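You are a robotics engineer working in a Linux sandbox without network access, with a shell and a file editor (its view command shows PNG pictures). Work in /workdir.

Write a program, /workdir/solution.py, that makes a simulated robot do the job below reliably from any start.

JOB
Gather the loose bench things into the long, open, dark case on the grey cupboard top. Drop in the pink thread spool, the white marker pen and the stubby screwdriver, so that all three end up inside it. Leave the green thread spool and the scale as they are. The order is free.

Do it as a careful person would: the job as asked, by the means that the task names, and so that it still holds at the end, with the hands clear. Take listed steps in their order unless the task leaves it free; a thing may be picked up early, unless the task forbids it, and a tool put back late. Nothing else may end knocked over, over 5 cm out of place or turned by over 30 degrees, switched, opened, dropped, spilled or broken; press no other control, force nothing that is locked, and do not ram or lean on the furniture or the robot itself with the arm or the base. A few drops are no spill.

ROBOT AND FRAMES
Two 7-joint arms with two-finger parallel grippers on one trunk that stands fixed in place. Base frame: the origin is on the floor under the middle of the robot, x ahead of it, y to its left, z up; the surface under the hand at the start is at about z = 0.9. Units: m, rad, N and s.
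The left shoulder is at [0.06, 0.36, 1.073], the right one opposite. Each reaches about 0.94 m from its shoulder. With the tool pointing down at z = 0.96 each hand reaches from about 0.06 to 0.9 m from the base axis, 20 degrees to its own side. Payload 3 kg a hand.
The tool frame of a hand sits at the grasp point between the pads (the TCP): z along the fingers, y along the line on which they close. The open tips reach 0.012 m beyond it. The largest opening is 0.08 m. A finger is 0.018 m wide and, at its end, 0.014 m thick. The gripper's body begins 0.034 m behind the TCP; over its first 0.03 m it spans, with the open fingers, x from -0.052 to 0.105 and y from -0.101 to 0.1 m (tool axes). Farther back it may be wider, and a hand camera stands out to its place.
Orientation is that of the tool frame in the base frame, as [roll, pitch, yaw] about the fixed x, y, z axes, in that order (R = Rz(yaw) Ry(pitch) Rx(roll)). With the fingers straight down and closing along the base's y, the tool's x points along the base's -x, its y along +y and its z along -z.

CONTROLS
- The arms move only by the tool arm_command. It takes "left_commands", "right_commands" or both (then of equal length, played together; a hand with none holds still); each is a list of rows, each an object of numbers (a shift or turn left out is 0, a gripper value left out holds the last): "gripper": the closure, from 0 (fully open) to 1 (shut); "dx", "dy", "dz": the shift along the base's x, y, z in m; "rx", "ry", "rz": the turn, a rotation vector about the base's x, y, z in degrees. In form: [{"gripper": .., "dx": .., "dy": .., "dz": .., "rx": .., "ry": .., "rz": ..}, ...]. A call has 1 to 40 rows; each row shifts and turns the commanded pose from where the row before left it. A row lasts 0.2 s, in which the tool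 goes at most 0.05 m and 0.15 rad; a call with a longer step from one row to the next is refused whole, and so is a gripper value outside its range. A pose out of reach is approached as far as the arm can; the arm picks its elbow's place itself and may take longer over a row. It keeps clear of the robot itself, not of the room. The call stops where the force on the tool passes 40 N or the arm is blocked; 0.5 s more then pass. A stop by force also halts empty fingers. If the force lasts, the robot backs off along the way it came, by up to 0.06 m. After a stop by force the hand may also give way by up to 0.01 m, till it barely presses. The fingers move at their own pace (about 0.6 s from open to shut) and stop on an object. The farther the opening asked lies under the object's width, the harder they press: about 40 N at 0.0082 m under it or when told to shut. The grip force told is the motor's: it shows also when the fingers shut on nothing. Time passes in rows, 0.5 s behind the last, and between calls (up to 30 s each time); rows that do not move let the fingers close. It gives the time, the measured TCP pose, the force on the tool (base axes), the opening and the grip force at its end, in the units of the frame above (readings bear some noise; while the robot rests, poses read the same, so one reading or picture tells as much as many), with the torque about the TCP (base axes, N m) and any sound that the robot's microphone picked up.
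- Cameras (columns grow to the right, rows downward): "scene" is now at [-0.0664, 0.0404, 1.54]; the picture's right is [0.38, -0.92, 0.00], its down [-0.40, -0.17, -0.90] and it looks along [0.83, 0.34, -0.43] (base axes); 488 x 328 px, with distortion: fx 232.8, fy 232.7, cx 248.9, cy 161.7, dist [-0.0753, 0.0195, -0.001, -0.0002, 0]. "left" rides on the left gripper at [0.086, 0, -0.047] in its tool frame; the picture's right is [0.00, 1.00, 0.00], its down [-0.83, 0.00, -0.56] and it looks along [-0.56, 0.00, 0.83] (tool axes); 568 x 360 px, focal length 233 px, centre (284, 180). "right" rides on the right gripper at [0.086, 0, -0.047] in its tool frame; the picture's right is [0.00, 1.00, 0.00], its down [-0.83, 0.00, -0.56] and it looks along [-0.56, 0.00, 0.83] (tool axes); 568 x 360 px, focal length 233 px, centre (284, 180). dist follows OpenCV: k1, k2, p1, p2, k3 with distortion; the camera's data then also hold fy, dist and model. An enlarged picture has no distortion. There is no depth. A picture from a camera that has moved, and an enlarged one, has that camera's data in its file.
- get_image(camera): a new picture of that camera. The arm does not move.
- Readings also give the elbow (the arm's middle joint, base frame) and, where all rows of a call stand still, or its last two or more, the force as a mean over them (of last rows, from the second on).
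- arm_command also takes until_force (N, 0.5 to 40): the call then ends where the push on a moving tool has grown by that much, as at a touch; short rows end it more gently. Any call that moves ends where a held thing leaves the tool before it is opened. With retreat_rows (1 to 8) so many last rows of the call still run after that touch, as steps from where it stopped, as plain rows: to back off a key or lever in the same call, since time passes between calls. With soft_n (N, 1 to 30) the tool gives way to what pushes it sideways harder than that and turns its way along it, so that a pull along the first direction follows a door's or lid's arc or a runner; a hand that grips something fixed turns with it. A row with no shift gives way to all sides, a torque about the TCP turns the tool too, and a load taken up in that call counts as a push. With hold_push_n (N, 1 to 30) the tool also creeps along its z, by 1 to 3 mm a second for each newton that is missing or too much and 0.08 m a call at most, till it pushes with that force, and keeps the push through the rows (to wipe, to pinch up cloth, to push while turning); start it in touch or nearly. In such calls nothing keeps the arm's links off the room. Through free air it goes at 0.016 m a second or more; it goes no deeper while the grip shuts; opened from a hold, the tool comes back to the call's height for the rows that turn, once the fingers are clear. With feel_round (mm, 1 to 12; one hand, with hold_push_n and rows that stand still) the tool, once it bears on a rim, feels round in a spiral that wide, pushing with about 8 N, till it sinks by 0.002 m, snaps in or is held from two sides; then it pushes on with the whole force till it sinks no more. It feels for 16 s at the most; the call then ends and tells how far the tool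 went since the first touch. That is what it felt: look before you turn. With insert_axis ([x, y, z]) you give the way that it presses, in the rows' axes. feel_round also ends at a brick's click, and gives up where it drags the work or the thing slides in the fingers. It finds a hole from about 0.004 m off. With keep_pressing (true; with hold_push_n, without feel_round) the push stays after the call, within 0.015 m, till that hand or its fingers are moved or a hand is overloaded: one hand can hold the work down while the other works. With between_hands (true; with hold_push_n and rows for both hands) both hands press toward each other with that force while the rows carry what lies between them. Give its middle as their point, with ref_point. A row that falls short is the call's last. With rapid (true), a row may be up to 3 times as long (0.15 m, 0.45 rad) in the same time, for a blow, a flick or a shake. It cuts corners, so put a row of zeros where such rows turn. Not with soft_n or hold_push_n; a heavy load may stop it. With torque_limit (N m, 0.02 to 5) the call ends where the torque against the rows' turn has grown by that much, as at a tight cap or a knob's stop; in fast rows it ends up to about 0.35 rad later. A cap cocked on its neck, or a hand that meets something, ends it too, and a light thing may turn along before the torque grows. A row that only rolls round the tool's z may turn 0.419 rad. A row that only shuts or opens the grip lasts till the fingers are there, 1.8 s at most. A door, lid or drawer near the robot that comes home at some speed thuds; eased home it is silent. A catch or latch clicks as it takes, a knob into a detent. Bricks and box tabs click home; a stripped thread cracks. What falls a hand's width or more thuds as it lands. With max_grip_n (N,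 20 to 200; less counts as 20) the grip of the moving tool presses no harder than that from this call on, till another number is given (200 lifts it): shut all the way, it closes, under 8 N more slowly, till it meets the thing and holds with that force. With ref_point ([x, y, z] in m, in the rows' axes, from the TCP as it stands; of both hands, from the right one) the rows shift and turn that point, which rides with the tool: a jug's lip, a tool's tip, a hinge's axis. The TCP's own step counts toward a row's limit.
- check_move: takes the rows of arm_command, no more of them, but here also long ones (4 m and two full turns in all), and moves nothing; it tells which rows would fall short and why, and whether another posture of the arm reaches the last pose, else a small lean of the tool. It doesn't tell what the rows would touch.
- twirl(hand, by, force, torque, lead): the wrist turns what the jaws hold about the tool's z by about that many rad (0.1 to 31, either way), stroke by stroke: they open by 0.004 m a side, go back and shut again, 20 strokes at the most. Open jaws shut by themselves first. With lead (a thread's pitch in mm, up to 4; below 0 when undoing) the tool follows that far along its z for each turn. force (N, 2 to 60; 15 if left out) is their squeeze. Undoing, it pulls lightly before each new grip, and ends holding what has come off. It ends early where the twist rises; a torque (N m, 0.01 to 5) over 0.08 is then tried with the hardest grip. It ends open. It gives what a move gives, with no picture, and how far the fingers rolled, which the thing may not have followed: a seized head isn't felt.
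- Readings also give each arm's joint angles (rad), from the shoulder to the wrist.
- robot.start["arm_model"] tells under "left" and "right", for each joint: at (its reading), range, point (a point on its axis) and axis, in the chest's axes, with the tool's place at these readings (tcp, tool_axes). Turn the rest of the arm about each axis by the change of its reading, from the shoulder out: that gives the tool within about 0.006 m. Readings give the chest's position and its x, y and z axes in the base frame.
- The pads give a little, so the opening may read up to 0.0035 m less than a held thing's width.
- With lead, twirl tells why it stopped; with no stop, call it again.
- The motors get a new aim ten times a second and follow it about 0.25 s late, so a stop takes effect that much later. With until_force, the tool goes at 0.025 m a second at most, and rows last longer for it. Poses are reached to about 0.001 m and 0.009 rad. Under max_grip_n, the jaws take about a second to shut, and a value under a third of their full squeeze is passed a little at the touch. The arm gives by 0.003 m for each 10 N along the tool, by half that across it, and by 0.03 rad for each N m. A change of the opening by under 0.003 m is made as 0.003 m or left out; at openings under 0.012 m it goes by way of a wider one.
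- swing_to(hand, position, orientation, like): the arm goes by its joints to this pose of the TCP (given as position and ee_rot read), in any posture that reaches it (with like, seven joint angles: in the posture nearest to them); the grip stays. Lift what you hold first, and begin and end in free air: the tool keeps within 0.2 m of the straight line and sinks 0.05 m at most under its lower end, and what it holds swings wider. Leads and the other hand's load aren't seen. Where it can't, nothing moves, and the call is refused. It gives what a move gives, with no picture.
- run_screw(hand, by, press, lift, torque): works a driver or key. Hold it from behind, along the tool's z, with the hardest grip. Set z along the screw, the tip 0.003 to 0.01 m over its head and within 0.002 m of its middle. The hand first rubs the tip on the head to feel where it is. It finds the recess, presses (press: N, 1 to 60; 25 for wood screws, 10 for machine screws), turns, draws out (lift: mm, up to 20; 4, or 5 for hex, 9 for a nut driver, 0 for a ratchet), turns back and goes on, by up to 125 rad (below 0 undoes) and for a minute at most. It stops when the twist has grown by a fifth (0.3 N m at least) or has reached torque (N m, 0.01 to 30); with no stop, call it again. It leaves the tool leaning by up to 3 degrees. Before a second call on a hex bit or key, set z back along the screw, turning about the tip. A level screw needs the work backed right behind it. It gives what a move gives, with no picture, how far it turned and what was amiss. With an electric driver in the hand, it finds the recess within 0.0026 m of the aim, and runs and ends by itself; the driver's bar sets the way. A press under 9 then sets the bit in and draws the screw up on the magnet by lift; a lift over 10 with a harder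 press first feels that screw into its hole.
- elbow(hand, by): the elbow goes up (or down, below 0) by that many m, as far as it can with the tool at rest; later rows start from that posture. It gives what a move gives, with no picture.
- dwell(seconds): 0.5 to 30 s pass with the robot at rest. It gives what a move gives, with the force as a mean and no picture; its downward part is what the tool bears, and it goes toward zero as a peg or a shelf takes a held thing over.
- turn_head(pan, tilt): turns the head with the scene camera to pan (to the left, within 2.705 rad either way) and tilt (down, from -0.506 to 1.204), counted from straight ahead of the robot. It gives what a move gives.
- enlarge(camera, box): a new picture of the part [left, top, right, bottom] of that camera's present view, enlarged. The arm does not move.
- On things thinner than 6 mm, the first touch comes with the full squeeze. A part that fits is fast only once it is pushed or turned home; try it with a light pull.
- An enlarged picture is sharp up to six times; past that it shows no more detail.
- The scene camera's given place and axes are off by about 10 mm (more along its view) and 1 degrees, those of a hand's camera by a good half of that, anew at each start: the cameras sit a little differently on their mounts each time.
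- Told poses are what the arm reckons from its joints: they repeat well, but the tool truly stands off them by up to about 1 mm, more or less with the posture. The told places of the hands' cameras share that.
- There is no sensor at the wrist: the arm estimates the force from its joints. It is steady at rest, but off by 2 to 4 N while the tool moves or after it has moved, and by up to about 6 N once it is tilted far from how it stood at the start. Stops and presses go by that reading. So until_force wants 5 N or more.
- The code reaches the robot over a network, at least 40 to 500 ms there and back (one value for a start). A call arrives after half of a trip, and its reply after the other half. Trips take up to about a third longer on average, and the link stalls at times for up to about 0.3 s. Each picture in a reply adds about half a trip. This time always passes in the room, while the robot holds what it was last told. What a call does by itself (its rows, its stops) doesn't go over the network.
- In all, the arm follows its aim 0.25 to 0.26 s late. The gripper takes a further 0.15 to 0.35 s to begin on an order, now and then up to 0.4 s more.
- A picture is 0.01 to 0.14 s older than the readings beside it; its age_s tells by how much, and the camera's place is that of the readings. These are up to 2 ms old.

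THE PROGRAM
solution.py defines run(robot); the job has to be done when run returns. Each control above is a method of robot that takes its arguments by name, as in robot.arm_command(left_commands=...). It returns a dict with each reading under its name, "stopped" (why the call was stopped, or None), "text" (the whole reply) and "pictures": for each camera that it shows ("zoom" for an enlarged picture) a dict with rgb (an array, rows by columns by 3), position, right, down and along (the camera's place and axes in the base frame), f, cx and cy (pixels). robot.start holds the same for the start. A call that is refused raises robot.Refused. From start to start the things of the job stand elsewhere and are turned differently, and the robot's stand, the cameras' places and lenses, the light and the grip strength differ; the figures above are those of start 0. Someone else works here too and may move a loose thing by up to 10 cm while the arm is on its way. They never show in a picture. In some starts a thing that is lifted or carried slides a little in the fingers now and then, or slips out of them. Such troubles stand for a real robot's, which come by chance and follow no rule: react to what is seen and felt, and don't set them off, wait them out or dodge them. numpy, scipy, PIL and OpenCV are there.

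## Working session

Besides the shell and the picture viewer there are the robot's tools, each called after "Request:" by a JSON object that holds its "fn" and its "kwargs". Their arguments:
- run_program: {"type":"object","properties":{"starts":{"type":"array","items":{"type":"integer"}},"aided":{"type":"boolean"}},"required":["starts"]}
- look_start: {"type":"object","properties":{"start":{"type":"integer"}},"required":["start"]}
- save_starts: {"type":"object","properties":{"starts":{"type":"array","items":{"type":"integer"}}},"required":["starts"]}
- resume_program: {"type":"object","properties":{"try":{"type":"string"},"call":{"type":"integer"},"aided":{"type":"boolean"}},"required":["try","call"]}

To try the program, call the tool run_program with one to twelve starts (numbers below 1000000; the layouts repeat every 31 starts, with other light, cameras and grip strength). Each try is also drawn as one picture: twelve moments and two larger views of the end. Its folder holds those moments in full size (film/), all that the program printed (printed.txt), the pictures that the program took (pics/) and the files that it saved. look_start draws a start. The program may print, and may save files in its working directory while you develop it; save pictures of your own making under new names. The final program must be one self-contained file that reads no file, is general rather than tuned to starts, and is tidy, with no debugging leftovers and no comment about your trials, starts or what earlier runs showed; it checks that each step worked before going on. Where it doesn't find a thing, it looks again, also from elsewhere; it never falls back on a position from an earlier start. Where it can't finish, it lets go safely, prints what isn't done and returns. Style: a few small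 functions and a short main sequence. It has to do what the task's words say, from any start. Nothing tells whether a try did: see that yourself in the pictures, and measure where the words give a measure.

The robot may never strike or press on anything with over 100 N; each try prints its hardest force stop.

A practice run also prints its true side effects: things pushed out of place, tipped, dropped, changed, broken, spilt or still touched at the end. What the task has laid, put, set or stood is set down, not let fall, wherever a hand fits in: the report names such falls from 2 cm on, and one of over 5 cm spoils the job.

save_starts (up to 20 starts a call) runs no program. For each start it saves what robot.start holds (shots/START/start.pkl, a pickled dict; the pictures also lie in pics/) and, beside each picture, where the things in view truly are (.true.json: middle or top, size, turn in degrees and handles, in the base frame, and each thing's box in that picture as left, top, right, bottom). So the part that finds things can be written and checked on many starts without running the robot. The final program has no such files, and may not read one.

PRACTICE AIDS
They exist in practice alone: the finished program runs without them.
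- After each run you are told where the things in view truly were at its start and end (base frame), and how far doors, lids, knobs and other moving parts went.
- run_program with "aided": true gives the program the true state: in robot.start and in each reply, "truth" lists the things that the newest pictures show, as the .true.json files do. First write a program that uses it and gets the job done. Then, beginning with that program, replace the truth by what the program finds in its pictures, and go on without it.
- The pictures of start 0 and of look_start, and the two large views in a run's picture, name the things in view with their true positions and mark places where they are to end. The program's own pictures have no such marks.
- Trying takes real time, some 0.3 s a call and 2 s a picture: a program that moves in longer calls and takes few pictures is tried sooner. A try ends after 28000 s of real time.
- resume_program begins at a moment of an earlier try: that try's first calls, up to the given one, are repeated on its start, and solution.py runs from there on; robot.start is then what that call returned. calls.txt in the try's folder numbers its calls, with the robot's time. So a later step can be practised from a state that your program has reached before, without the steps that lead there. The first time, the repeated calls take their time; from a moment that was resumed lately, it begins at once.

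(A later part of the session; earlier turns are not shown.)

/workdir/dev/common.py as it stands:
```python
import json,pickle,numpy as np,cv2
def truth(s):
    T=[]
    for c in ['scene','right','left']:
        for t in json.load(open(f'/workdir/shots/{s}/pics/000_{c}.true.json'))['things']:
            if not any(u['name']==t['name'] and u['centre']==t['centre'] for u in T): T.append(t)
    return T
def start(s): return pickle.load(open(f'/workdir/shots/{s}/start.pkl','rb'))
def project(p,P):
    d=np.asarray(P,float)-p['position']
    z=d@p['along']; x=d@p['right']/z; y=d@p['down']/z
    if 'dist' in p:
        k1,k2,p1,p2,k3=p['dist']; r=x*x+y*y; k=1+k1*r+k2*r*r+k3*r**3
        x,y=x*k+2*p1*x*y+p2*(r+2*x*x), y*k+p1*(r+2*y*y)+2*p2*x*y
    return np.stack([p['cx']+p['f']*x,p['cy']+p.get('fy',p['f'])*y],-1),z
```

View /workdir/dev/a.png

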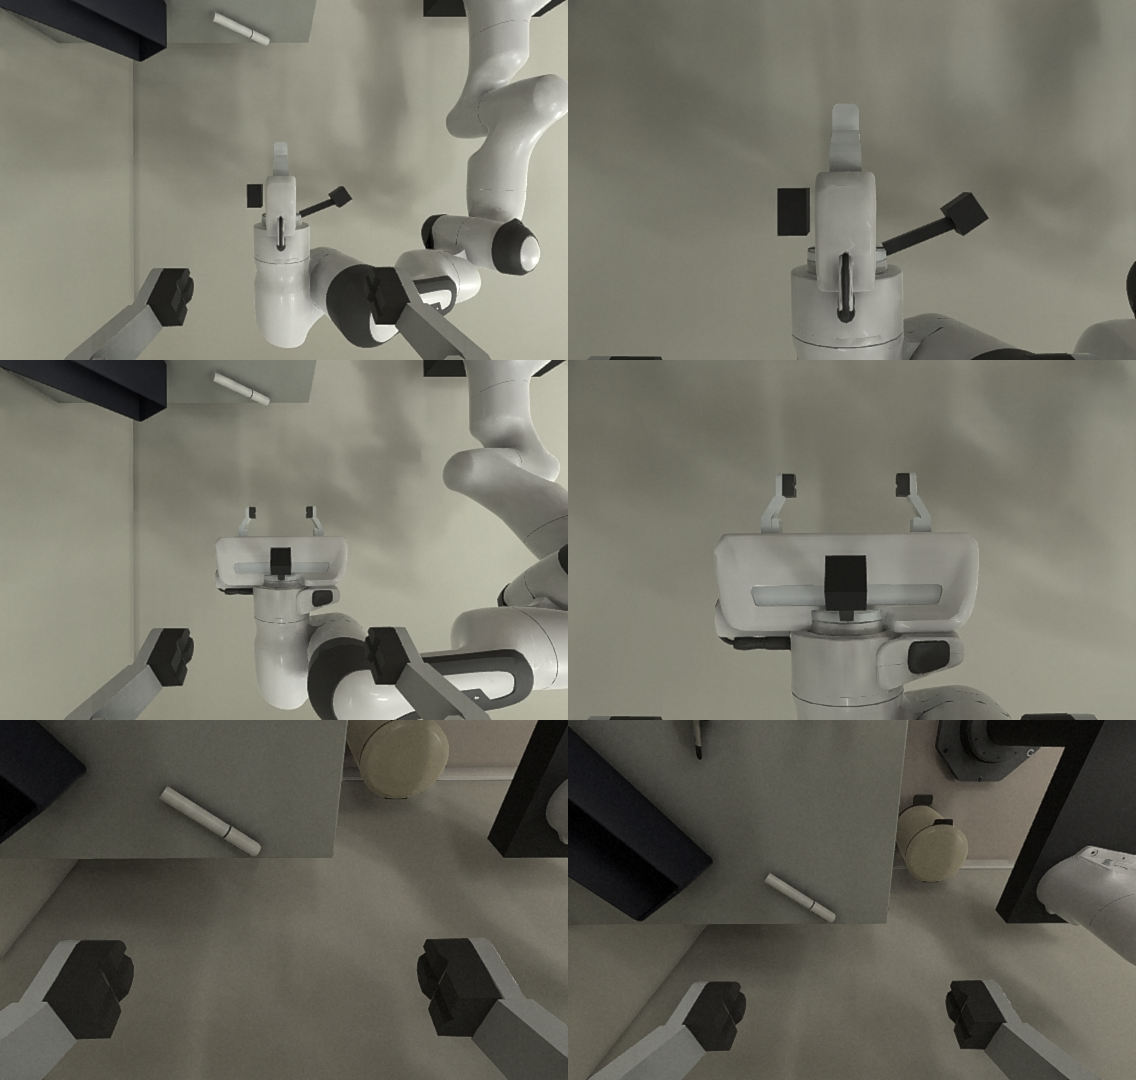

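```bash
cd /workdir; cat > solution.py <<'E'
import numpy as np, pickle, time
from scipy.spatial.transform import Rotation as Rot
DOWN=np.diag([-1.,1,-1])
def eul(R): return list(Rot.from_matrix(R).as_euler('xyz'))
def ori(tx,ty,yaw): return Rot.from_rotvec([tx,ty,0],degrees=True).as_matrix()@Rot.from_euler('z',yaw,degrees=True).as_matrix()@DOWN
def proj(p,P):
    d=np.array(P)-p['position']; z=d@p['along']; return np.array([284+p['f']*(d@p['right'])/z,180+p['f']*(d@p['down'])/z]),z
def run(robot):
    T={t['name']:t for t in robot.start['truth']}
    out={}
    like=[0,0,0,1.7,0,1.5,0]
    def shot(name,hand,P,size):
        g=robot.get_image(camera=hand)['pictures'][hand]
        uv,z=proj(g,P); h=size/z*233/2
        b=[max(0,uv[0]-h),max(0,uv[1]-h*360/568),min(568,uv[0]+h),min(360,uv[1]+h*360/568)]
        out[name]=robot.enlarge(camera=hand,box=[int(x) for x in b])['pictures']['zoom']
    robot.swing_to(hand='left',position=[0.6,0.15,1.2],orientation=eul(ori(0,0,-90)),like=like)
    robot.swing_to(hand='right',position=[0.6,-0.12,1.29],orientation=eul(ori(56,0,90)),like=like)
    shot('hand','right',[0.6,0.15,1.26],0.35)
    robot.swing_to(hand='right',position=[0.5,-0.3,1.3],orientation=eul(ori(0,0,0)),like=like)
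    for n,size in (('stubby screwdriver',0.14),('marker pen',0.2),('thread spool',0.12)):
        c=np.array(T[n]['centre']); yaw=(T[n]['yaw']+90+90)%180-90
        if 'spool' in n: yaw=0
        for k,t in enumerate((34,-15)):
            R=Rot.from_euler('z',yaw,degrees=True).as_matrix()@ori(0,t,0)
            along=R@[-0.56,0,0.83]; p=c-along*0.27-R@[0.086,0,-0.047]
            try:
                robot.swing_to(hand='left',position=list(p),orientation=eul(R),like=like)
                shot(f'{n}{k}','left',c,size)
            except robot.Refused as e: print(n,k,e)
    robot.swing_to(hand='left',position=[0.83,0.17,1.2],orientation=eul(ori(0,-45,-180)),like=[0.2,0.8,0,0.8,0,2.3,-3])
    shot('case','left',T['black case of eyelet boxes']['centre'],0.5)
    robot.swing_to(hand='left',position=[0.5,0.3,1.3],orientation=eul(ori(0,0,0)),like=like)
    robot.swing_to(hand='right',position=[0.75,-0.15,1.1],orientation=eul(ori(0,-15,0)),like=like)
    shot('green','right',[0.96,-0.15,0.92],0.14)
    pickle.dump(out,open('close.pkl','wb'))
E
```

```text
(no output)
```

Request:
{"fn": "run_program", "kwargs": {"starts": [0], "aided": true}}

```text
start 0: the program ran to its end; ended at 45 s after 26 calls; force stops 0; side effects: none; picture: runs/004_start0/film.png
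truly, at the start (base frame, m): thread spool middle [0.608, 0.0, 0.921], turned -39.0 degrees; black case of eyelet boxes middle [0.942, 0.127, 0.943], turned 123.0 degrees; marker pen middle [0.684, 0.297, 0.909], turned 140.0 degrees; stubby screwdriver middle [0.769, 0.044, 0.916], turned 72.0 degrees; kitchen scale tare button middle [0.634, -0.285, 0.919], slid to -0.0 (shut 0.0, open 0.002); kitchen scale middle [0.72, -0.23, 0.909], turned -90.0 degrees
truly, at the end (base frame, m): thread spool middle [0.608, 0.0, 0.921], turned -39.0 degrees; black case of eyelet boxes middle [0.942, 0.127, 0.943], turned 123.0 degrees; marker pen middle [0.684, 0.297, 0.909], turned 140.0 degrees; stubby screwdriver middle [0.769, 0.044, 0.916], turned 72.0 degrees; kitchen scale middle [0.72, -0.23, 0.909], turned -90.0 degrees; kitchen scale tare button middle [0.634, -0.285, 0.919], slid to -0.0 (shut 0.0, open 0.002); thread spool middle [0.969, -0.15, 0.921], turned 0.0 degrees
truly, parts that move: kitchen scale tare button slides from 0 (shut) to 2 (open) mm: -0 at the start, -0 to -0 on the way, -0 at the end
stubby screwdriver 0 it found no way there; nothing moved
thread spool 0 it found no way there; nothing moved
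```

```bash
cd /workdir/runs/004_start0; python3 -c "
import cv2,numpy as np,pickle
o=pickle.load(open('close.pkl','rb'))
L=[]
for k,p in o.items():
    im=p['rgb'][:,:,::-1].copy(); cv2.putText(im,k,(5,20),0,0.6,(0,255,255),1); L.append(im); print(k,p['position'],p['along'],p['f'])
while len(L)%3: L.append(L[0]*0)
cv2.imwrite('/workdir/dev/a.png',np.vstack([np.hstack(L[i:i+3]) for i in range(0,len(L),3)]))"
```

```text
hand [ 0.6001 -0.207   1.2455] [3.e-04 1.e+00 2.e-04] 576.8
stubby screwdriver1 [0.5753 0.1069 1.0943] [ 0.7158 -0.2372 -0.6568] 1091.7
marker pen0 [0.6847 0.2972 1.1797] [-1.4e-03  8.0e-04 -1.0e+00] 761.1
marker pen1 [0.5532 0.1403 1.0863] [ 0.4839  0.5789 -0.6563] 763.6
thread spool1 [ 4.0410e-01 -6.0000e-04  1.0988e+00] [ 7.564e-01  3.000e-04 -6.542e-01] 1270.2
case [0.8574 0.1695 1.2943] [ 0.1837 -0.0016 -0.983 ] 408.4
green [ 0.6547 -0.1495  1.1234] [ 0.7564 -0.0047 -0.6541] 1468.8
```

View /workdir/dev/a.png

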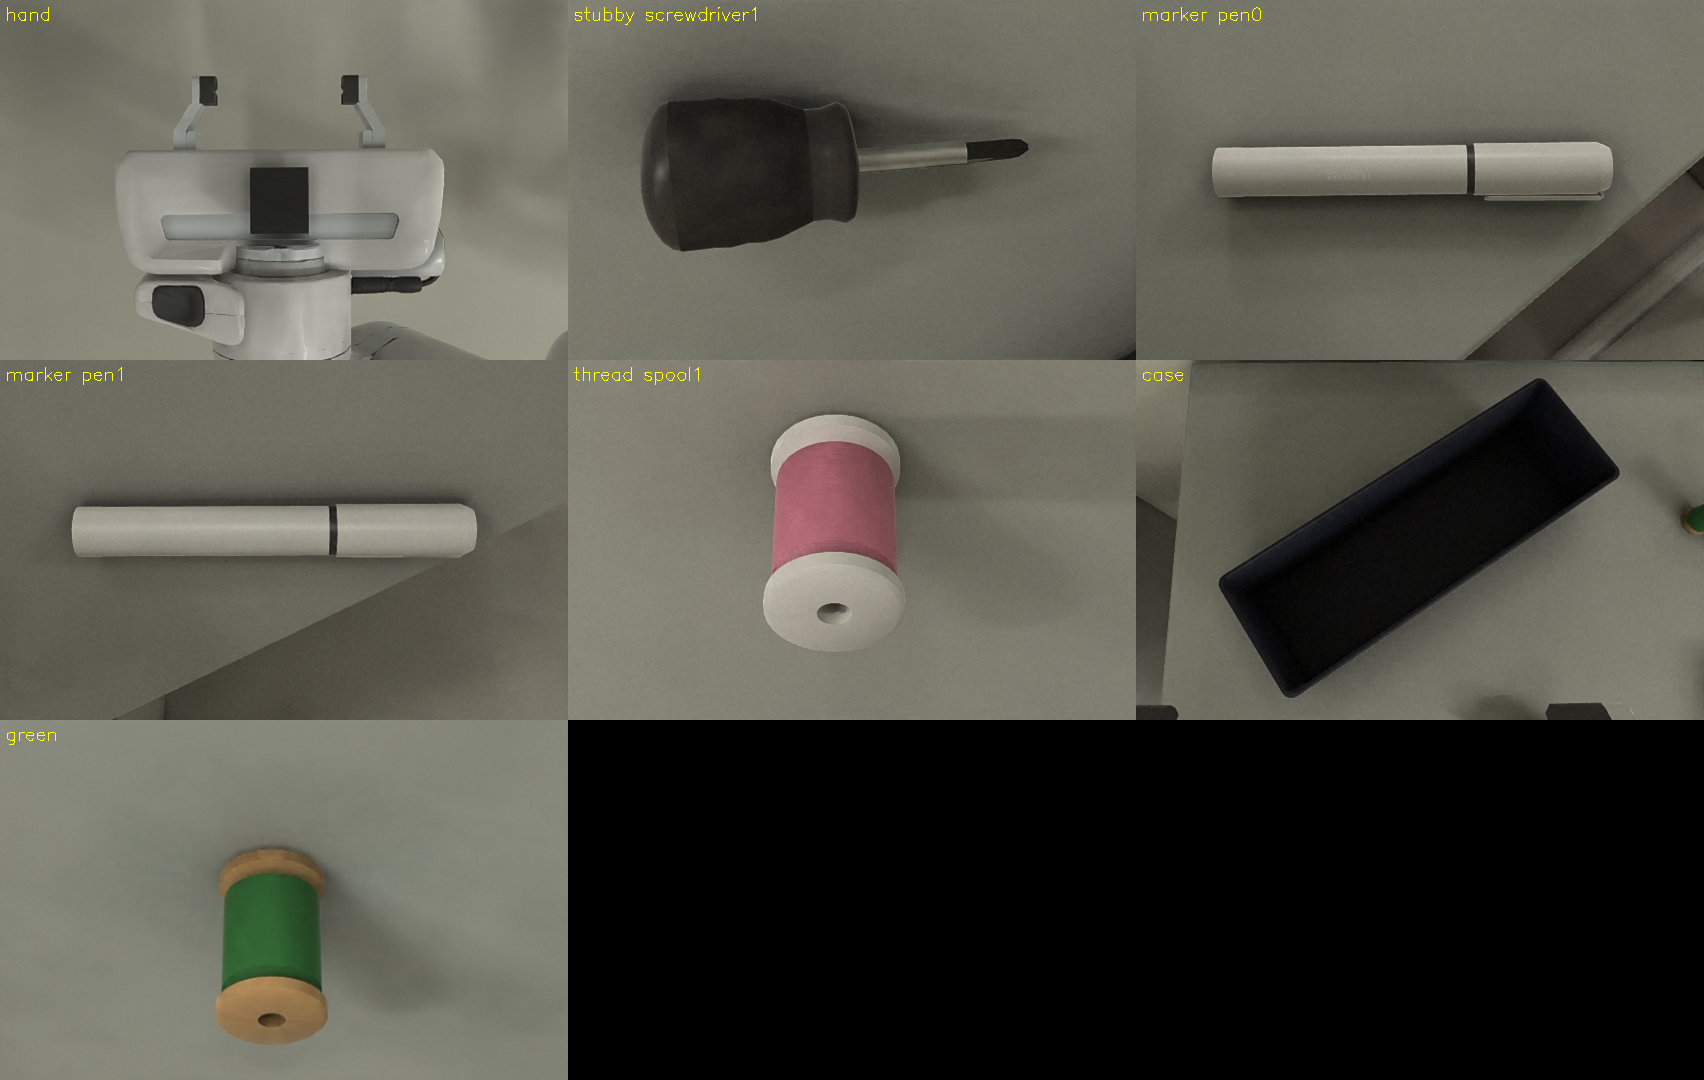

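```bash
cd /workdir; python3 - <<'E'
import sys; sys.path.insert(0,'dev')
from common import *
tiles=[]
for s,cam,z0 in [(2,'left',0.0),(2,'left',0.9),(12,'left',0.0),(20,'left',0.0),(0,'right',0.0),(0,'scene',0.9)]:
    d=start(s); p=d['pictures'][cam]
    X,Y=np.meshgrid(np.arange(1.3,0.1,-0.003),np.arange(0.8,-0.8,-0.003),indexing='ij')
    uv,z=project(p,np.stack([X,Y,X*0+z0],-1))
    im=cv2.remap(p['rgb'][:,:,::-1],uv[...,0].astype('f4')-.5,uv[...,1].astype('f4')-.5,cv2.INTER_LINEAR)
    for y in np.arange(-0.7,0.8,0.1):
        c=int((0.8-y)/0.003); cv2.line(im,(c,0),(c,400),(0,120,120),1); cv2.putText(im,f'{y:.1f}',(c-12,395),0,0.33,(0,255,255),1)
    for x in np.arange(0.2,1.3,0.1):
        c=int((1.3-x)/0.003); cv2.line(im,(0,c),(15,c),(0,255,255),1); cv2.putText(im,f'{x:.1f}',(15,c+4),0,0.33,(0,255,255),1)
    cv2.putText(im,f'{s} {cam} z={z0}',(45,20),0,0.6,(0,255,255),2)
    tiles.append(im)
cv2.imwrite(f'dev/a.png',np.vstack([np.hstack(tiles[3*i:3*i+3]) for i in range(2)]))
E
```

```text
(no output)
```

View /workdir/dev/a.png

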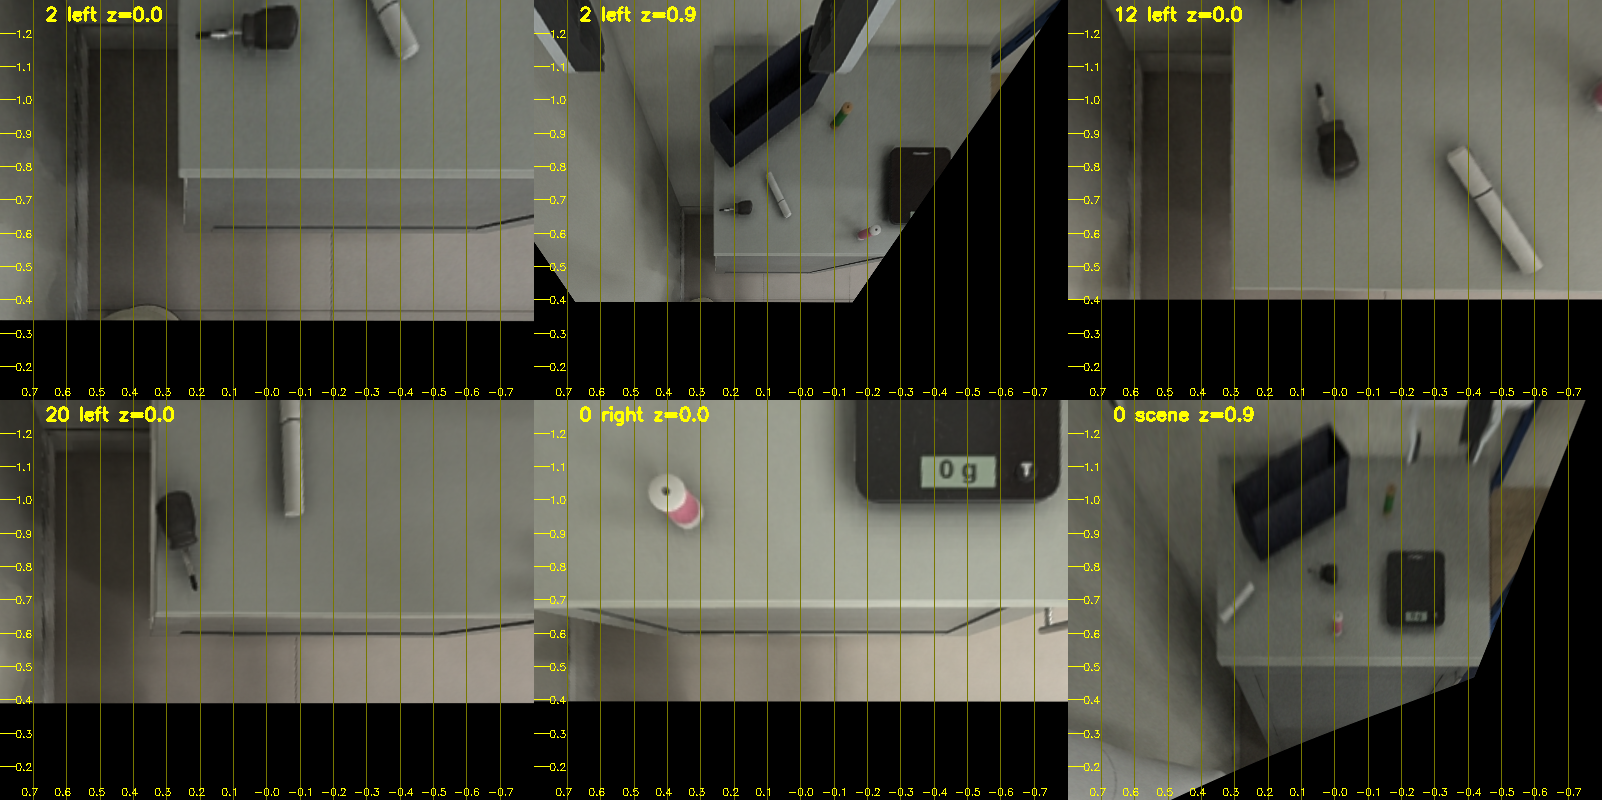

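```bash
mkdir -p /workdir/src; cd /workdir/src; cat > 1_shapes.py <<'E'
"""Gather the pink spool, the marker pen and the stubby screwdriver into the open case.

The hand cameras find the things by fitting their outlines.  For each one, a grasp and a
release are chosen together, so that the hand stays in reach and clear of everything else.
"""
from collections import namedtuple
from functools import lru_cache

import cv2
import numpy as np
from scipy.optimize import minimize
from scipy.spatial.transform import Rotation

# ---------------------------------------------------------------- shapes

TOP = 0.9                                   # height of the cupboard top
UP = np.array([0.0, 0.0, 1.0])
WANTED = ("marker pen", "screwdriver", "pink spool")
BOXES = {"case": (0.31, 0.105, 0.086), "scale": (0.17, 0.22, 0.018)}
WALL = 0.004                                # thickness of the case's walls
RIM = TOP + BOXES["case"][2]
# Round things: (place along the axis, radius).
PROFILES = {
    "marker pen": ((-0.0675, 0.009), (0.0675, 0.009)),
    "screwdriver": ((-0.0475, 0.008), (-0.042, 0.017), (-0.022, 0.0175), (-0.007, 0.014),
                    (0.005, 0.014), (0.006, 0.003), (0.0475, 0.003)),
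    "pink spool": ((-0.0215, 0.014), (0.0215, 0.014)),
    "green spool": ((-0.0215, 0.014), (0.0215, 0.014)),
}
# Where along its axis a thing may be taken, the best place first.
HOLDS = {"marker pen": (0.0, -0.02, 0.02, -0.04, 0.04), "screwdriver": (-0.026,),
         "pink spool": (0.003, 0.013)}

Thing = namedtuple("Thing", "name centre axis")


def unit(v):
    return v / np.maximum(np.linalg.norm(v, axis=-1, keepdims=True), 1e-9)


def radius(name):
    return max(r for _, r in PROFILES[name])


def standing(thing):
    return abs(thing.axis[2]) > 0.7


def box_frame(box):
    """Columns: along the box, across it, up."""
    return np.stack([box.axis, np.cross(UP, box.axis), UP], axis=1)


def rings(thing, profile, count=12):
    """Points round the thing's axis, one ring for each entry of the profile."""
    a = unit(np.cross(thing.axis, [1.0, 0, 0] if standing(thing) else UP))
    angles = np.linspace(0, 2 * np.pi, count, endpoint=False)[:, None]
    ring = np.cos(angles) * a + np.sin(angles) * np.cross(thing.axis, a)
    return np.concatenate([thing.centre + s * thing.axis + r * ring for s, r in profile])


def plan_distance(thing, points):
    """Distance of points from the thing's outline as seen from above, below 0 within it."""
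    dx, dy = points[..., 0] - thing.centre[0], points[..., 1] - thing.centre[1]
    if standing(thing):
        return np.hypot(dx, dy) - radius(thing.name)
    along = dx * thing.axis[0] + dy * thing.axis[1]
    across = np.abs(dy * thing.axis[0] - dx * thing.axis[1])
    if thing.name in BOXES:
        length, width, _ = BOXES[thing.name]
        return np.maximum(np.abs(along) - length / 2, across - width / 2)
    places, radii = zip(*PROFILES[thing.name])
    return np.maximum(np.abs(along) - places[-1], across - np.interp(along, places, radii))


def top_of(thing):
    if thing.name in BOXES:
        return TOP + BOXES[thing.name][2]
    return thing.centre[2] + (PROFILES[thing.name][-1][0] if standing(thing) else radius(thing.name))


def clearance(points, things):
    """Least distance of each set of points from the things."""
    gaps = [np.maximum(plan_distance(t, points), points[..., 2] - top_of(t)).min(-1) for t in things]
    return np.min(gaps, axis=0)


E
cat > 2_arm.py <<'E'
# ---------------------------------------------------------------- the arms

SIDE = {"left": 1, "right": -1}
DOWN = np.diag([-1.0, 1.0, -1.0])           # the tool's axes with the fingers straight down
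OPEN = 0.08
STRETCH = 0.712                             # shoulder to wrist, with the elbow nearly straight
ROLL_RANGE = (-3.4, 1.85)                   # of the last joint, short of its stops
ROOM = np.array([[0.25, -0.48], [1.07, 0.48]])   # the hands keep within this, off walls and shelf
HAND_BOXES = (((-0.026, 0.026), (-0.102, 0.102), (-0.11, -0.034)),     # body
              ((-0.052, -0.026), (-0.018, 0.018), (-0.08, -0.04)),     # box on its back
              ((0.026, 0.108), (-0.015, 0.015), (-0.095, -0.038)),     # camera
              ((-0.06, 0.06), (-0.09, 0.09), (-0.16, -0.11)))          # wrist

# A pose is six numbers: the TCP, the tilt (a level rotation vector) and the roll before the tilt.


def axes_of(poses):
    poses = np.asarray(poses, float)
    flat = poses.reshape(-1, 6)
    tilt = Rotation.from_rotvec(np.c_[flat[:, 3:5], np.zeros(len(flat))])
    roll = Rotation.from_rotvec(flat[:, 5:] * UP)
    return ((tilt * roll).as_matrix() @ DOWN).reshape(poses.shape[:-1] + (3, 3))


def placed(points, poses):
    """Points of the tool frame in the base frame, for each pose."""
    return points @ np.swapaxes(axes_of(poses), -1, -2) + np.asarray(poses)[..., None, :3]


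def finger_boxes(opening):
    gap = opening / 2
    return [((-half, half), sorted((side * (gap + inner), side * (gap + outer))), span)
            for side in (1, -1)
            for half, inner, outer, span in ((0.009, 0.0, 0.014, (-0.012, 0.012)),
                                             (0.0105, 0.008, 0.026, (-0.034, -0.012)))]


def box_skin(box, step):
    grid = np.stack(np.meshgrid(*[np.linspace(a, b, int((b - a) / step) + 2) for a, b in box]), -1)
    skin = np.ones(grid.shape[:3], bool)
    skin[1:-1, 1:-1, 1:-1] = False
    return grid[skin]


@lru_cache(None)
def hand_points(opening):
    return np.concatenate([box_skin(box, 0.012) for box in finger_boxes(opening)] +
                          [box_skin(box, 0.03 if box[2][1] < -0.1 else 0.016) for box in HAND_BOXES])


def shoulder(hand):
    return np.array([0.06, 0.36 * SIDE[hand], 1.073])


def bearing(hand, places):
    offset = places[..., :2] - shoulder(hand)[:2]
    return np.arctan2(offset[..., 1], offset[..., 0])


def wrist_of(hand, places, axes):
    """The wrist's centre and the last joint's angle, with the elbow above the arm's line."""
    along = axes[..., 2]
    forearm = unit(places - 0.207 * along - shoulder(hand)) - 0.2 * UP
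    out = unit(forearm - (forearm * along).sum(-1, keepdims=True) * along)
    roll = SIDE[hand] * np.arctan2(-(out * axes[..., 1]).sum(-1), -(out * axes[..., 0]).sum(-1))
    middle = np.mean(ROLL_RANGE)
    return places - 0.207 * along - 0.088 * out, (roll - middle + np.pi) % (2 * np.pi) - np.pi + middle


def strain(hand, places, axes, rise):
    """How awkward poses are for the arm, also when raised by rise; infinite where out of reach."""
    wrist, roll = wrist_of(hand, places, axes)
    stretch = np.maximum(*[np.linalg.norm(wrist + lift * UP - shoulder(hand), axis=-1) for lift in (0, rise)])
    possible = (stretch < STRETCH) & (roll > ROLL_RANGE[0]) & (roll < ROLL_RANGE[1]) & (wrist[..., 2] > TOP + 0.12)
    return np.where(possible, short(STRETCH - stretch, 0.02, 0.02) + 0.05 * np.abs(roll), np.inf)


def short(value, wanted, scale):
    """A cost that grows as the value falls short of what is wanted."""
    return (np.maximum(wanted - value, 0) / scale) ** 2


def unwound(hand, pose):
    """The pose with its roll counted the way round that the last joint allows."""
    roll = bearing(hand, pose) + SIDE[hand] * wrist_of(hand, pose[:3], axes_of(pose))[1]
    return np.r_[pose[:5], pose[5] + 2 * np.pi * np.round((roll - pose[5]) / (2 * np.pi))]


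def raised(pose, by):
    return pose + np.r_[0, 0, by, 0, 0, 0]


def drawn_in(hand, pose):
    """The pose, drawn toward the shoulder as far as the arm's reach demands."""
    pose = pose.copy()
    offset = wrist_of(hand, pose[:3], axes_of(pose))[0] - shoulder(hand)
    excess = np.hypot(*offset[:2]) - np.sqrt(STRETCH ** 2 - offset[2] ** 2)
    pose[:2] -= max(excess, 0) * unit(offset[:2])
    return pose


def between(start, goal, shift=0.03, turn=0.11):
    """Evenly spaced poses after start up to goal, each a row apart."""
    change = goal - start
    count = max(np.linalg.norm(change[:3]) / shift, (np.hypot(*change[3:5]) + abs(change[5])) / turn, 1)
    return np.linspace(start, goal, int(np.ceil(count)) + 1)[1:]


def least_height(poses, points, things, gap, floor):
    """The lowest TCP height at which the points stay above floor and clear of the things."""
    spots = placed(points, poses)
    need = np.full(spots.shape[:-1], floor)
    for thing in things:
        need = np.where(plan_distance(thing, spots) < gap, np.maximum(need, top_of(thing) + gap), need)
    return poses[:, 2] + (need - spots[..., 2]).max(-1)


class Blocked(Exception):
    """A move did not get where it was to go."""


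class Arm:
    """One arm: its latest readings and its moves."""

    def __init__(self, robot, hand):
        self.robot, self.hand, self.reply = robot, hand, robot.start

    @property
    def width(self):
        return self.reply[f"{self.hand}_width"]

    @property
    def pose(self):
        place = np.array(self.reply[f"{self.hand}_position"])
        axes = Rotation.from_euler("xyz", self.reply[f"{self.hand}_ee_rot"]).as_matrix()
        normal = np.cross(-UP, axes[:, 2])
        tilt = unit(normal) * np.arctan2(np.linalg.norm(normal), -axes[2, 2])
        level = Rotation.from_rotvec(-tilt).as_matrix() @ axes @ DOWN
        roll = np.arctan2(level[1, 0], level[0, 0])
        near = bearing(self.hand, place) + SIDE[self.hand] * self.reply[f"{self.hand}_joint angles"][6]
        return np.r_[place, tilt[:2], near + (roll - near + np.pi) % (2 * np.pi) - np.pi]

    def command(self, rows, **options):
        self.reply = self.robot.arm_command(**{f"{self.hand}_commands": rows}, **options)
        return self.reply["stopped"]

    def grip(self, opening):
        self.command([{"gripper": float(np.clip(1 - opening / OPEN, 0, 1))}])

    def follow(self, *stations, **options):
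        """Go straight from station to station; tells why the arm stopped on the way, if it did."""
        poses = [self.pose]
        for station in stations:
            poses.extend(between(poses[-1], station))
        axes = axes_of(poses)
        turns = Rotation.from_matrix(axes[1:] @ np.swapaxes(axes[:-1], 1, 2)).as_rotvec(degrees=True)
        steps = np.c_[np.diff(poses, axis=0)[:, :3], turns]
        rows = [dict(zip(("dx", "dy", "dz", "rx", "ry", "rz"), step)) for step in steps.tolist()]
        for first in range(0, len(rows), 40):
            if self.command(rows[first:first + 40], **options):
                return self.reply["stopped"]
        return None

    def go(self, *stations):
        """Follow the stations and make sure of arriving at the last."""
        for attempt in (stations, stations[-1:], stations[-1:]):
            stopped = self.follow(*attempt)
            error = np.abs(self.pose - stations[-1])
            if stopped or (error[:3].max() < 0.002 and error[3:].max() < 0.02):
                break
        if stopped or error[:3].max() > 0.008 or error[3:].max() > 0.06:
            raise Blocked(f"the {self.hand} arm fell short: {stopped or 'out of reach'}")

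    def travel(self, goal, things=(), load=np.zeros((0, 3)), floor=RIM + 0.025):
        """Rise, cross above the floor level and the things, and end at the goal or over it."""
        line = np.vstack([self.pose, between(self.pose, goal, 0.02, 0.1)])
        need = least_height(line, np.vstack([hand_points(OPEN), load]), things, 0.025, floor)
        apart = np.abs(np.arange(len(line))[:, None] - np.arange(len(line)))
        line[:, 2] = np.maximum(line[:, 2], (need - 0.015 * apart).max(1))
        self.go(*[drawn_in(self.hand, pose) for pose in line])


E
cat > 4_plan.py <<'E'
# ---------------------------------------------------------------- choosing grasps and releases

Grasp = namedtuple("Grasp", "cost hand pose opening")
Release = namedtuple("Release", "cost pose")


def tilt_grid(degrees, azimuths):
    """Tilt vectors that lean the fingers by these angles toward these azimuths."""
    return np.array([(0.0, 0.0)] + [np.radians(d) * np.array([np.sin(a), -np.cos(a)])
                                    for d in degrees for a in azimuths])


def with_rolls(tilts, count):
    rolls = np.linspace(-np.pi, np.pi, count, endpoint=False)
    return np.array([(0, 0, 0, *tilt, roll) for tilt in tilts for roll in rolls])


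def grasp_turns(thing):
    """Poses whose fingers close across the thing's axis, and nearly level."""
    if standing(thing):
        poses = with_rolls(tilt_grid((8, 16, 24, 32, 40, 48), np.radians(np.arange(0, 360, 15))), 36)
        return poses[np.abs(axes_of(poses)[:, 2, 1]) < 0.3]
    heading = np.arctan2(thing.axis[1], thing.axis[0])
    leans = np.radians([(a, b) for a in (0, 6, -6, 12, -12, 20, -20, 28, -28, 36, -36)
                        for b in (0, 5, -5, 10, -10, 16, -16)])
    tilts = leans[:, :1] * np.cross(UP, thing.axis)[:2] + leans[:, 1:] * thing.axis[:2]
    axis = Rotation.from_rotvec(-np.c_[tilts, np.zeros(len(tilts))]).apply(thing.axis)
    rolls = np.arctan2(axis[:, 1], axis[:, 0])
    return np.array([(0, 0, 0, *tilt, roll + flip) for tilt, roll in zip(tilts, rolls) for flip in (0, np.pi)])


def in_room(points):
    return ((points[..., :2] > ROOM[0]) & (points[..., :2] < ROOM[1])).all((-1, -2))


def grasps(hand, thing, others):
    """The ways in which this hand can come straight down on the thing, the best first."""
    turns = grasp_turns(thing)
    axes = axes_of(turns)
    reachable = np.isfinite(strain(hand, thing.centre + 0.01 * UP, axes, 0.06))
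    turns, axes = turns[reachable], axes[reachable]
    holds = HOLDS[thing.name] if standing(thing) or thing.name != "pink spool" else (0.0,)
    near = [t for t in others if plan_distance(t, thing.centre) < 0.2] or others
    found = []
    for play in (0.017, 0.010, 0.006) if len(turns) else ():
        opening = round(2 * (radius(thing.name) + play), 4)
        points = hand_points(opening)
        lowest = (axes[:, 2] @ points.T).min(1)
        for hold in holds:
            spot = thing.centre + hold * thing.axis
            back = np.maximum(TOP + 0.002 - spot[2] - lowest, 0) / -axes[:, 2, 2]
            poses = np.c_[spot - back[:, None] * axes[..., 2], turns[:, 3:]]
            cost = (strain(hand, poses[:, :3], axes, 0.06) + (np.hypot(*turns[:, 3:5].T) / 0.6) ** 2
                    + (axes[:, 2, 1] / 0.18) ** 2 + short(-back, -0.005, 0.003)
                    + short(play, 0.017, 0.008) + 20 * abs(hold - holds[0]))
            keep = np.isfinite(cost) & (back < 0.0105)
            if not keep.any():
                continue
            spots = placed(points, poses[keep])
            gap = clearance(spots, near)
            cost = cost[keep] + short(gap, 0.017, 0.007)
            free = in_room(spots) & (gap > 0.002)
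            found += [Grasp(c, hand, pose, opening) for c, pose in zip(cost[free], poses[keep][free])]
    return sorted(found, key=lambda grasp: grasp.cost)


def in_hand(thing, pose):
    """The thing in the tool frame."""
    axes = axes_of(pose)
    return Thing(thing.name, (thing.centre - pose[:3]) @ axes, thing.axis @ axes)


def carried(held, pose):
    """The held thing in the base frame."""
    axes = axes_of(pose)
    return Thing(held.name, pose[:3] + axes @ held.centre, axes @ held.axis)


def release_opening(name):
    return round(2 * radius(name) + 0.02, 4)


def release_height(poses, held, case):
    """The lowest TCP height at which the hand and its load keep clear of the case and its contents."""
    spots = placed(np.vstack([hand_points(release_opening(held.name))]), poses)
    distance = plan_distance(case, spots)
    need = np.where(np.abs(distance + WALL / 2) < 0.016, RIM + 0.009, np.where(distance < 0, TOP + 0.045, TOP + 0.055))
    return poses[:, 2] + (need - spots[..., 2]).max(-1), in_room(spots)


def best_release(hand, held, case, filled):
    """The best pose from which the held thing falls into the case, away from the filled places."""
    frame = box_frame(case)
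    inner = np.array(BOXES["case"][:2]) / 2 - WALL
    leans = tilt_grid((10, 20, 28, 35, 42, 49, 56), bearing(hand, case.centre) + np.radians([0, 14, -14, 30, -30, 55, -55]))
    turns = with_rolls(leans, 48)
    axes = axes_of(turns)
    axis = axes @ held.axis @ frame
    places, radii = np.array(PROFILES[held.name]).T
    bulge = np.sqrt(1 - np.minimum(axis ** 2, 1))[..., None] * radii
    high, low = (axis[..., None] * places + bulge).max(-1), (axis[..., None] * places - bulge).min(-1)
    spots = np.array([(a, b) for a in np.linspace(-0.12, 0.12, 21) for b in np.linspace(-0.03, 0.03, 11)])
    margin = np.minimum(inner - spots - high[:, None, :2], inner + spots + low[:, None, :2]).min(-1)
    centres = case.centre * (1, 1, 0) + spots @ frame[:, :2].T + (RIM + 0.02) * UP
    crowding = sum(np.exp(-(np.linalg.norm((centres - other)[:, :2], axis=1) / 0.06) ** 2) for other in filled)
    turn, spot = np.nonzero(margin > 0.005)
    tcp = centres[spot] - (axes @ held.centre)[turn]
    cost = np.full(margin.shape, np.inf)
    cost[turn, spot] = strain(hand, tcp, axes[turn], 0.05) + short(margin[turn, spot], 0.025, 0.012)
    cost += crowding + (spots[:, 0] / 0.3) ** 2
    spot, cost = cost.argmin(1), cost.min(1)
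    keep = np.isfinite(cost)
    if not keep.any():
        return None
    poses = np.c_[centres[spot] - axes @ held.centre, turns[:, 3:]][keep]
    poses[:, 2], inside = release_height(poses, held, case)
    bottom = poses[:, 2] + ((axes @ held.centre)[:, 2] + low[:, 2])[keep]
    poses[:, 2] += np.maximum(TOP + 0.045 - bottom, 0)
    upright = np.abs(axis[keep, 2]) * (places[-1] / 0.05) ** 2
    cost = cost[keep] + (bottom - TOP) / 0.03 + (np.hypot(*poses[:, 3:5].T) / 0.8) ** 2 + upright
    cost[~inside | np.isinf(strain(hand, poses[:, :3], axes[keep], 0.0))] = np.inf
    best = cost.argmin()
    return Release(cost[best], unwound(hand, poses[best])) if np.isfinite(cost[best]) else None


def varied(options, thing, count):
    """The best grasps that differ in how the thing would lie in the hand."""
    chosen, seen = [], []
    for grasp in options[:600]:
        held = in_hand(thing, grasp.pose)
        if all(abs(held.axis @ axis) < 0.97 or np.linalg.norm(held.centre - centre) > 0.015 for _, centre, axis in seen):
            chosen.append(grasp)
            seen.append(held)
        if len(chosen) == count:
            break
    return chosen


def best_grasp(hand, thing, scene, filled):
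    """The grasp that does best together with its release; without one in reach it costs a detour."""
    best = None
    for grasp in varied(grasps(hand, thing, [t for t in scene.values() if t is not thing]), thing, 5):
        if best and grasp.cost + 1.5 > best.cost:
            break
        release = best_release(hand, in_hand(thing, grasp.pose), scene["case"], filled)
        cost = grasp.cost + min(release.cost if release else np.inf, DETOUR)
        if not best or cost < best.cost:
            best = grasp._replace(cost=cost, pose=unwound(hand, grasp.pose))
    return best


def free_spot(hand, held, taken_at, others):
    """A pose that sets the held thing down as it was taken, where both hands reach it well."""
    spots = [(x, y, turn) for x in np.linspace(0.6, 0.76, 7) for y in np.linspace(-0.12, 0.16, 11)
             for turn in np.radians([0, 30, -30, 60, -60, 90, -90])]
    poses = np.array([(x, y, taken_at[2], *Rotation.from_rotvec(turn * UP).apply(np.r_[taken_at[3:5], 0])[:2],
                       taken_at[5] + turn) for x, y, turn in spots])
    room = clearance(placed(rings(held, PROFILES[held.name]), poses), others)
    gap = clearance(placed(hand_points(OPEN), poses), others)
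    cost = (strain(hand, poses[:, :3], axes_of(poses), 0.06) + short(room, 0.08, 0.03) + short(gap, 0.025, 0.008)
            + np.hypot(poses[:, 0] - 0.67, poses[:, 1] + 0.04 * SIDE[hand]) / 0.1 + 0.2 * np.abs(np.array(spots)[:, 2]))
    cost[np.minimum(room, gap) < 0.008] = np.inf
    return unwound(hand, poses[cost.argmin()]) if np.isfinite(cost.min()) else None


DETOUR = 9.0                                # cost of passing a thing to the other hand by way of the top


E
cat > ../dev/plantest.py <<'E'
import sys,time; sys.path.insert(0,'/workdir/dev')
from common import *
exec(''.join(open('/workdir/src/'+f).read() for f in ['1_shapes.py','2_arm.py','4_plan.py']))
NAMES={'black case of eyelet boxes':'case','kitchen scale':'scale','marker pen':'marker pen','stubby screwdriver':'screwdriver','thread spool':'pink spool'}
def scene_of(T):
    S={}
    for t in T:
        if t['name'] not in NAMES: continue
        n=NAMES[t['name']]; a=np.radians(t['yaw'])
        if n=='pink spool' and t['yaw']==0: n='green spool'
        S[n]=Thing(n,np.array(t['centre']),UP if 'spool' in n else np.array([np.cos(a),np.sin(a),0]))
    return S
GREEN={7:(0.96,-0.2),14:(0.93,-0.2),11:(0.91,-0.2),29:(0.86,-0.05),4:(1.0,-0.25),28:(0.96,-0.15)}
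if __name__=='__main__':
  np.set_printoptions(precision=3,suppress=True)
  for s in [int(a) for a in sys.argv[1:]] or range(31):
    S=scene_of(truth(s))
    if s in GREEN: S['green spool']=Thing('green spool',np.r_[GREEN[s],0.921],UP)
    for n in WANTED:
        t0=time.time(); G=[g for g in (best_grasp(h,S[n],S,[]) for h in SIDE) if g]
        if not G: print(s,n,'NO GRASP'); continue
        g=min(G,key=lambda g:g.cost); r=best_release(g.hand,in_hand(S[n],g.pose),S['case'],[])
        gap=clearance(placed(hand_points(g.opening),g.pose),[t for t in S.values() if t is not S[n]])
        if g.cost>6 or len(sys.argv)>1: print(s,n[:6],g.hand,f'{g.cost:.1f} open {g.opening} gap {gap:.3f} tilt {np.degrees(np.hypot(*g.pose[3:5])):.0f} roll {np.degrees(g.pose[5]):.0f}', r and f'| rel {r.cost:.1f} {r.pose[:3]} tilt {np.degrees(np.hypot(*r.pose[3:5])):.0f} roll {np.degrees(r.pose[5]):.0f}',f'{time.time()-t0:.1f}s')
E
cd ..; python3 dev/plantest.py 0 1 7; time python3 dev/plantest.py
```

```text
0 marker left 3.7 open 0.052 gap 0.067 tilt 0 roll -40 | rel 3.7 [0.907 0.178 1.004] tilt 28 roll -68 0.9s
0 screwd left 3.5 open 0.069 gap 0.028 tilt 13 roll 73 | rel 3.0 [0.913 0.178 1.003] tilt 35 roll -195 1.7s
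0 pink s left 2.7 open 0.062 gap 0.044 tilt 0 roll -30 | rel 2.7 [0.895 0.198 0.985] tilt 28 roll -180 5.3s
1 marker left 5.3 open 0.052 gap 0.130 tilt 0 roll 9 | rel 5.3 [0.956 0.171 1.023] tilt 49 roll 75 1.1s
1 screwd left 4.7 open 0.069 gap 0.041 tilt 20 roll -73 | rel 4.3 [0.966 0.168 1.017] tilt 56 roll -195 0.7s
1 pink s left 5.2 open 0.062 gap 0.050 tilt 0 roll -30 | rel 5.2 [0.964 0.169 1.005] tilt 56 roll -195 4.6s
7 marker right 2.8 open 0.052 gap 0.041 tilt 0 roll 96 | rel 2.7 [ 0.832 -0.089  0.988] tilt 20 roll 165 1.5s
7 screwd right 3.4 open 0.069 gap 0.073 tilt 36 roll 230 | rel 2.1 [ 0.816 -0.085  1.013] tilt 28 roll 60 1.7s
7 pink s right 9.9 open 0.04 gap 0.004 tilt 40 roll -110 | rel 1.9 [ 0.81  -0.083  0.982] tilt 20 roll -90 1.4s
4 pink s right 8.3 open 0.062 gap 0.022 tilt 32 roll 180 | rel 7.1 [0.867 0.105 1.009] tilt 56 roll 218 2.1s
7 pink s right 9.9 open 0.04 gap 0.004 tilt 40 roll -110 | rel 1.9 [ 0.81  -0.083  0.982] tilt 20 roll -90 1.5s
17 marker left 8.7 open 0.03 gap 0.006 tilt 12 roll -173 | rel 3.4 [0.895 0.109 1.002] tilt 35 roll -172 1.3s
19 marker pen NO GRASP
26 screwd left 6.1 open 0.069 gap 0.008 tilt 28 roll 47 | rel 3.2 [0.857 0.165 1.009] tilt 20 roll -22 1.1s
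27 marker pen NO GRASP
29 marker left 7.2 open 0.052 gap 0.005 tilt 20 roll 96 | rel 2.1 [0.826 0.199 1.022] tilt 20 roll 52 0.6s
real	3m29.329s
user	3m24.621s
sys	0m20.398s
```

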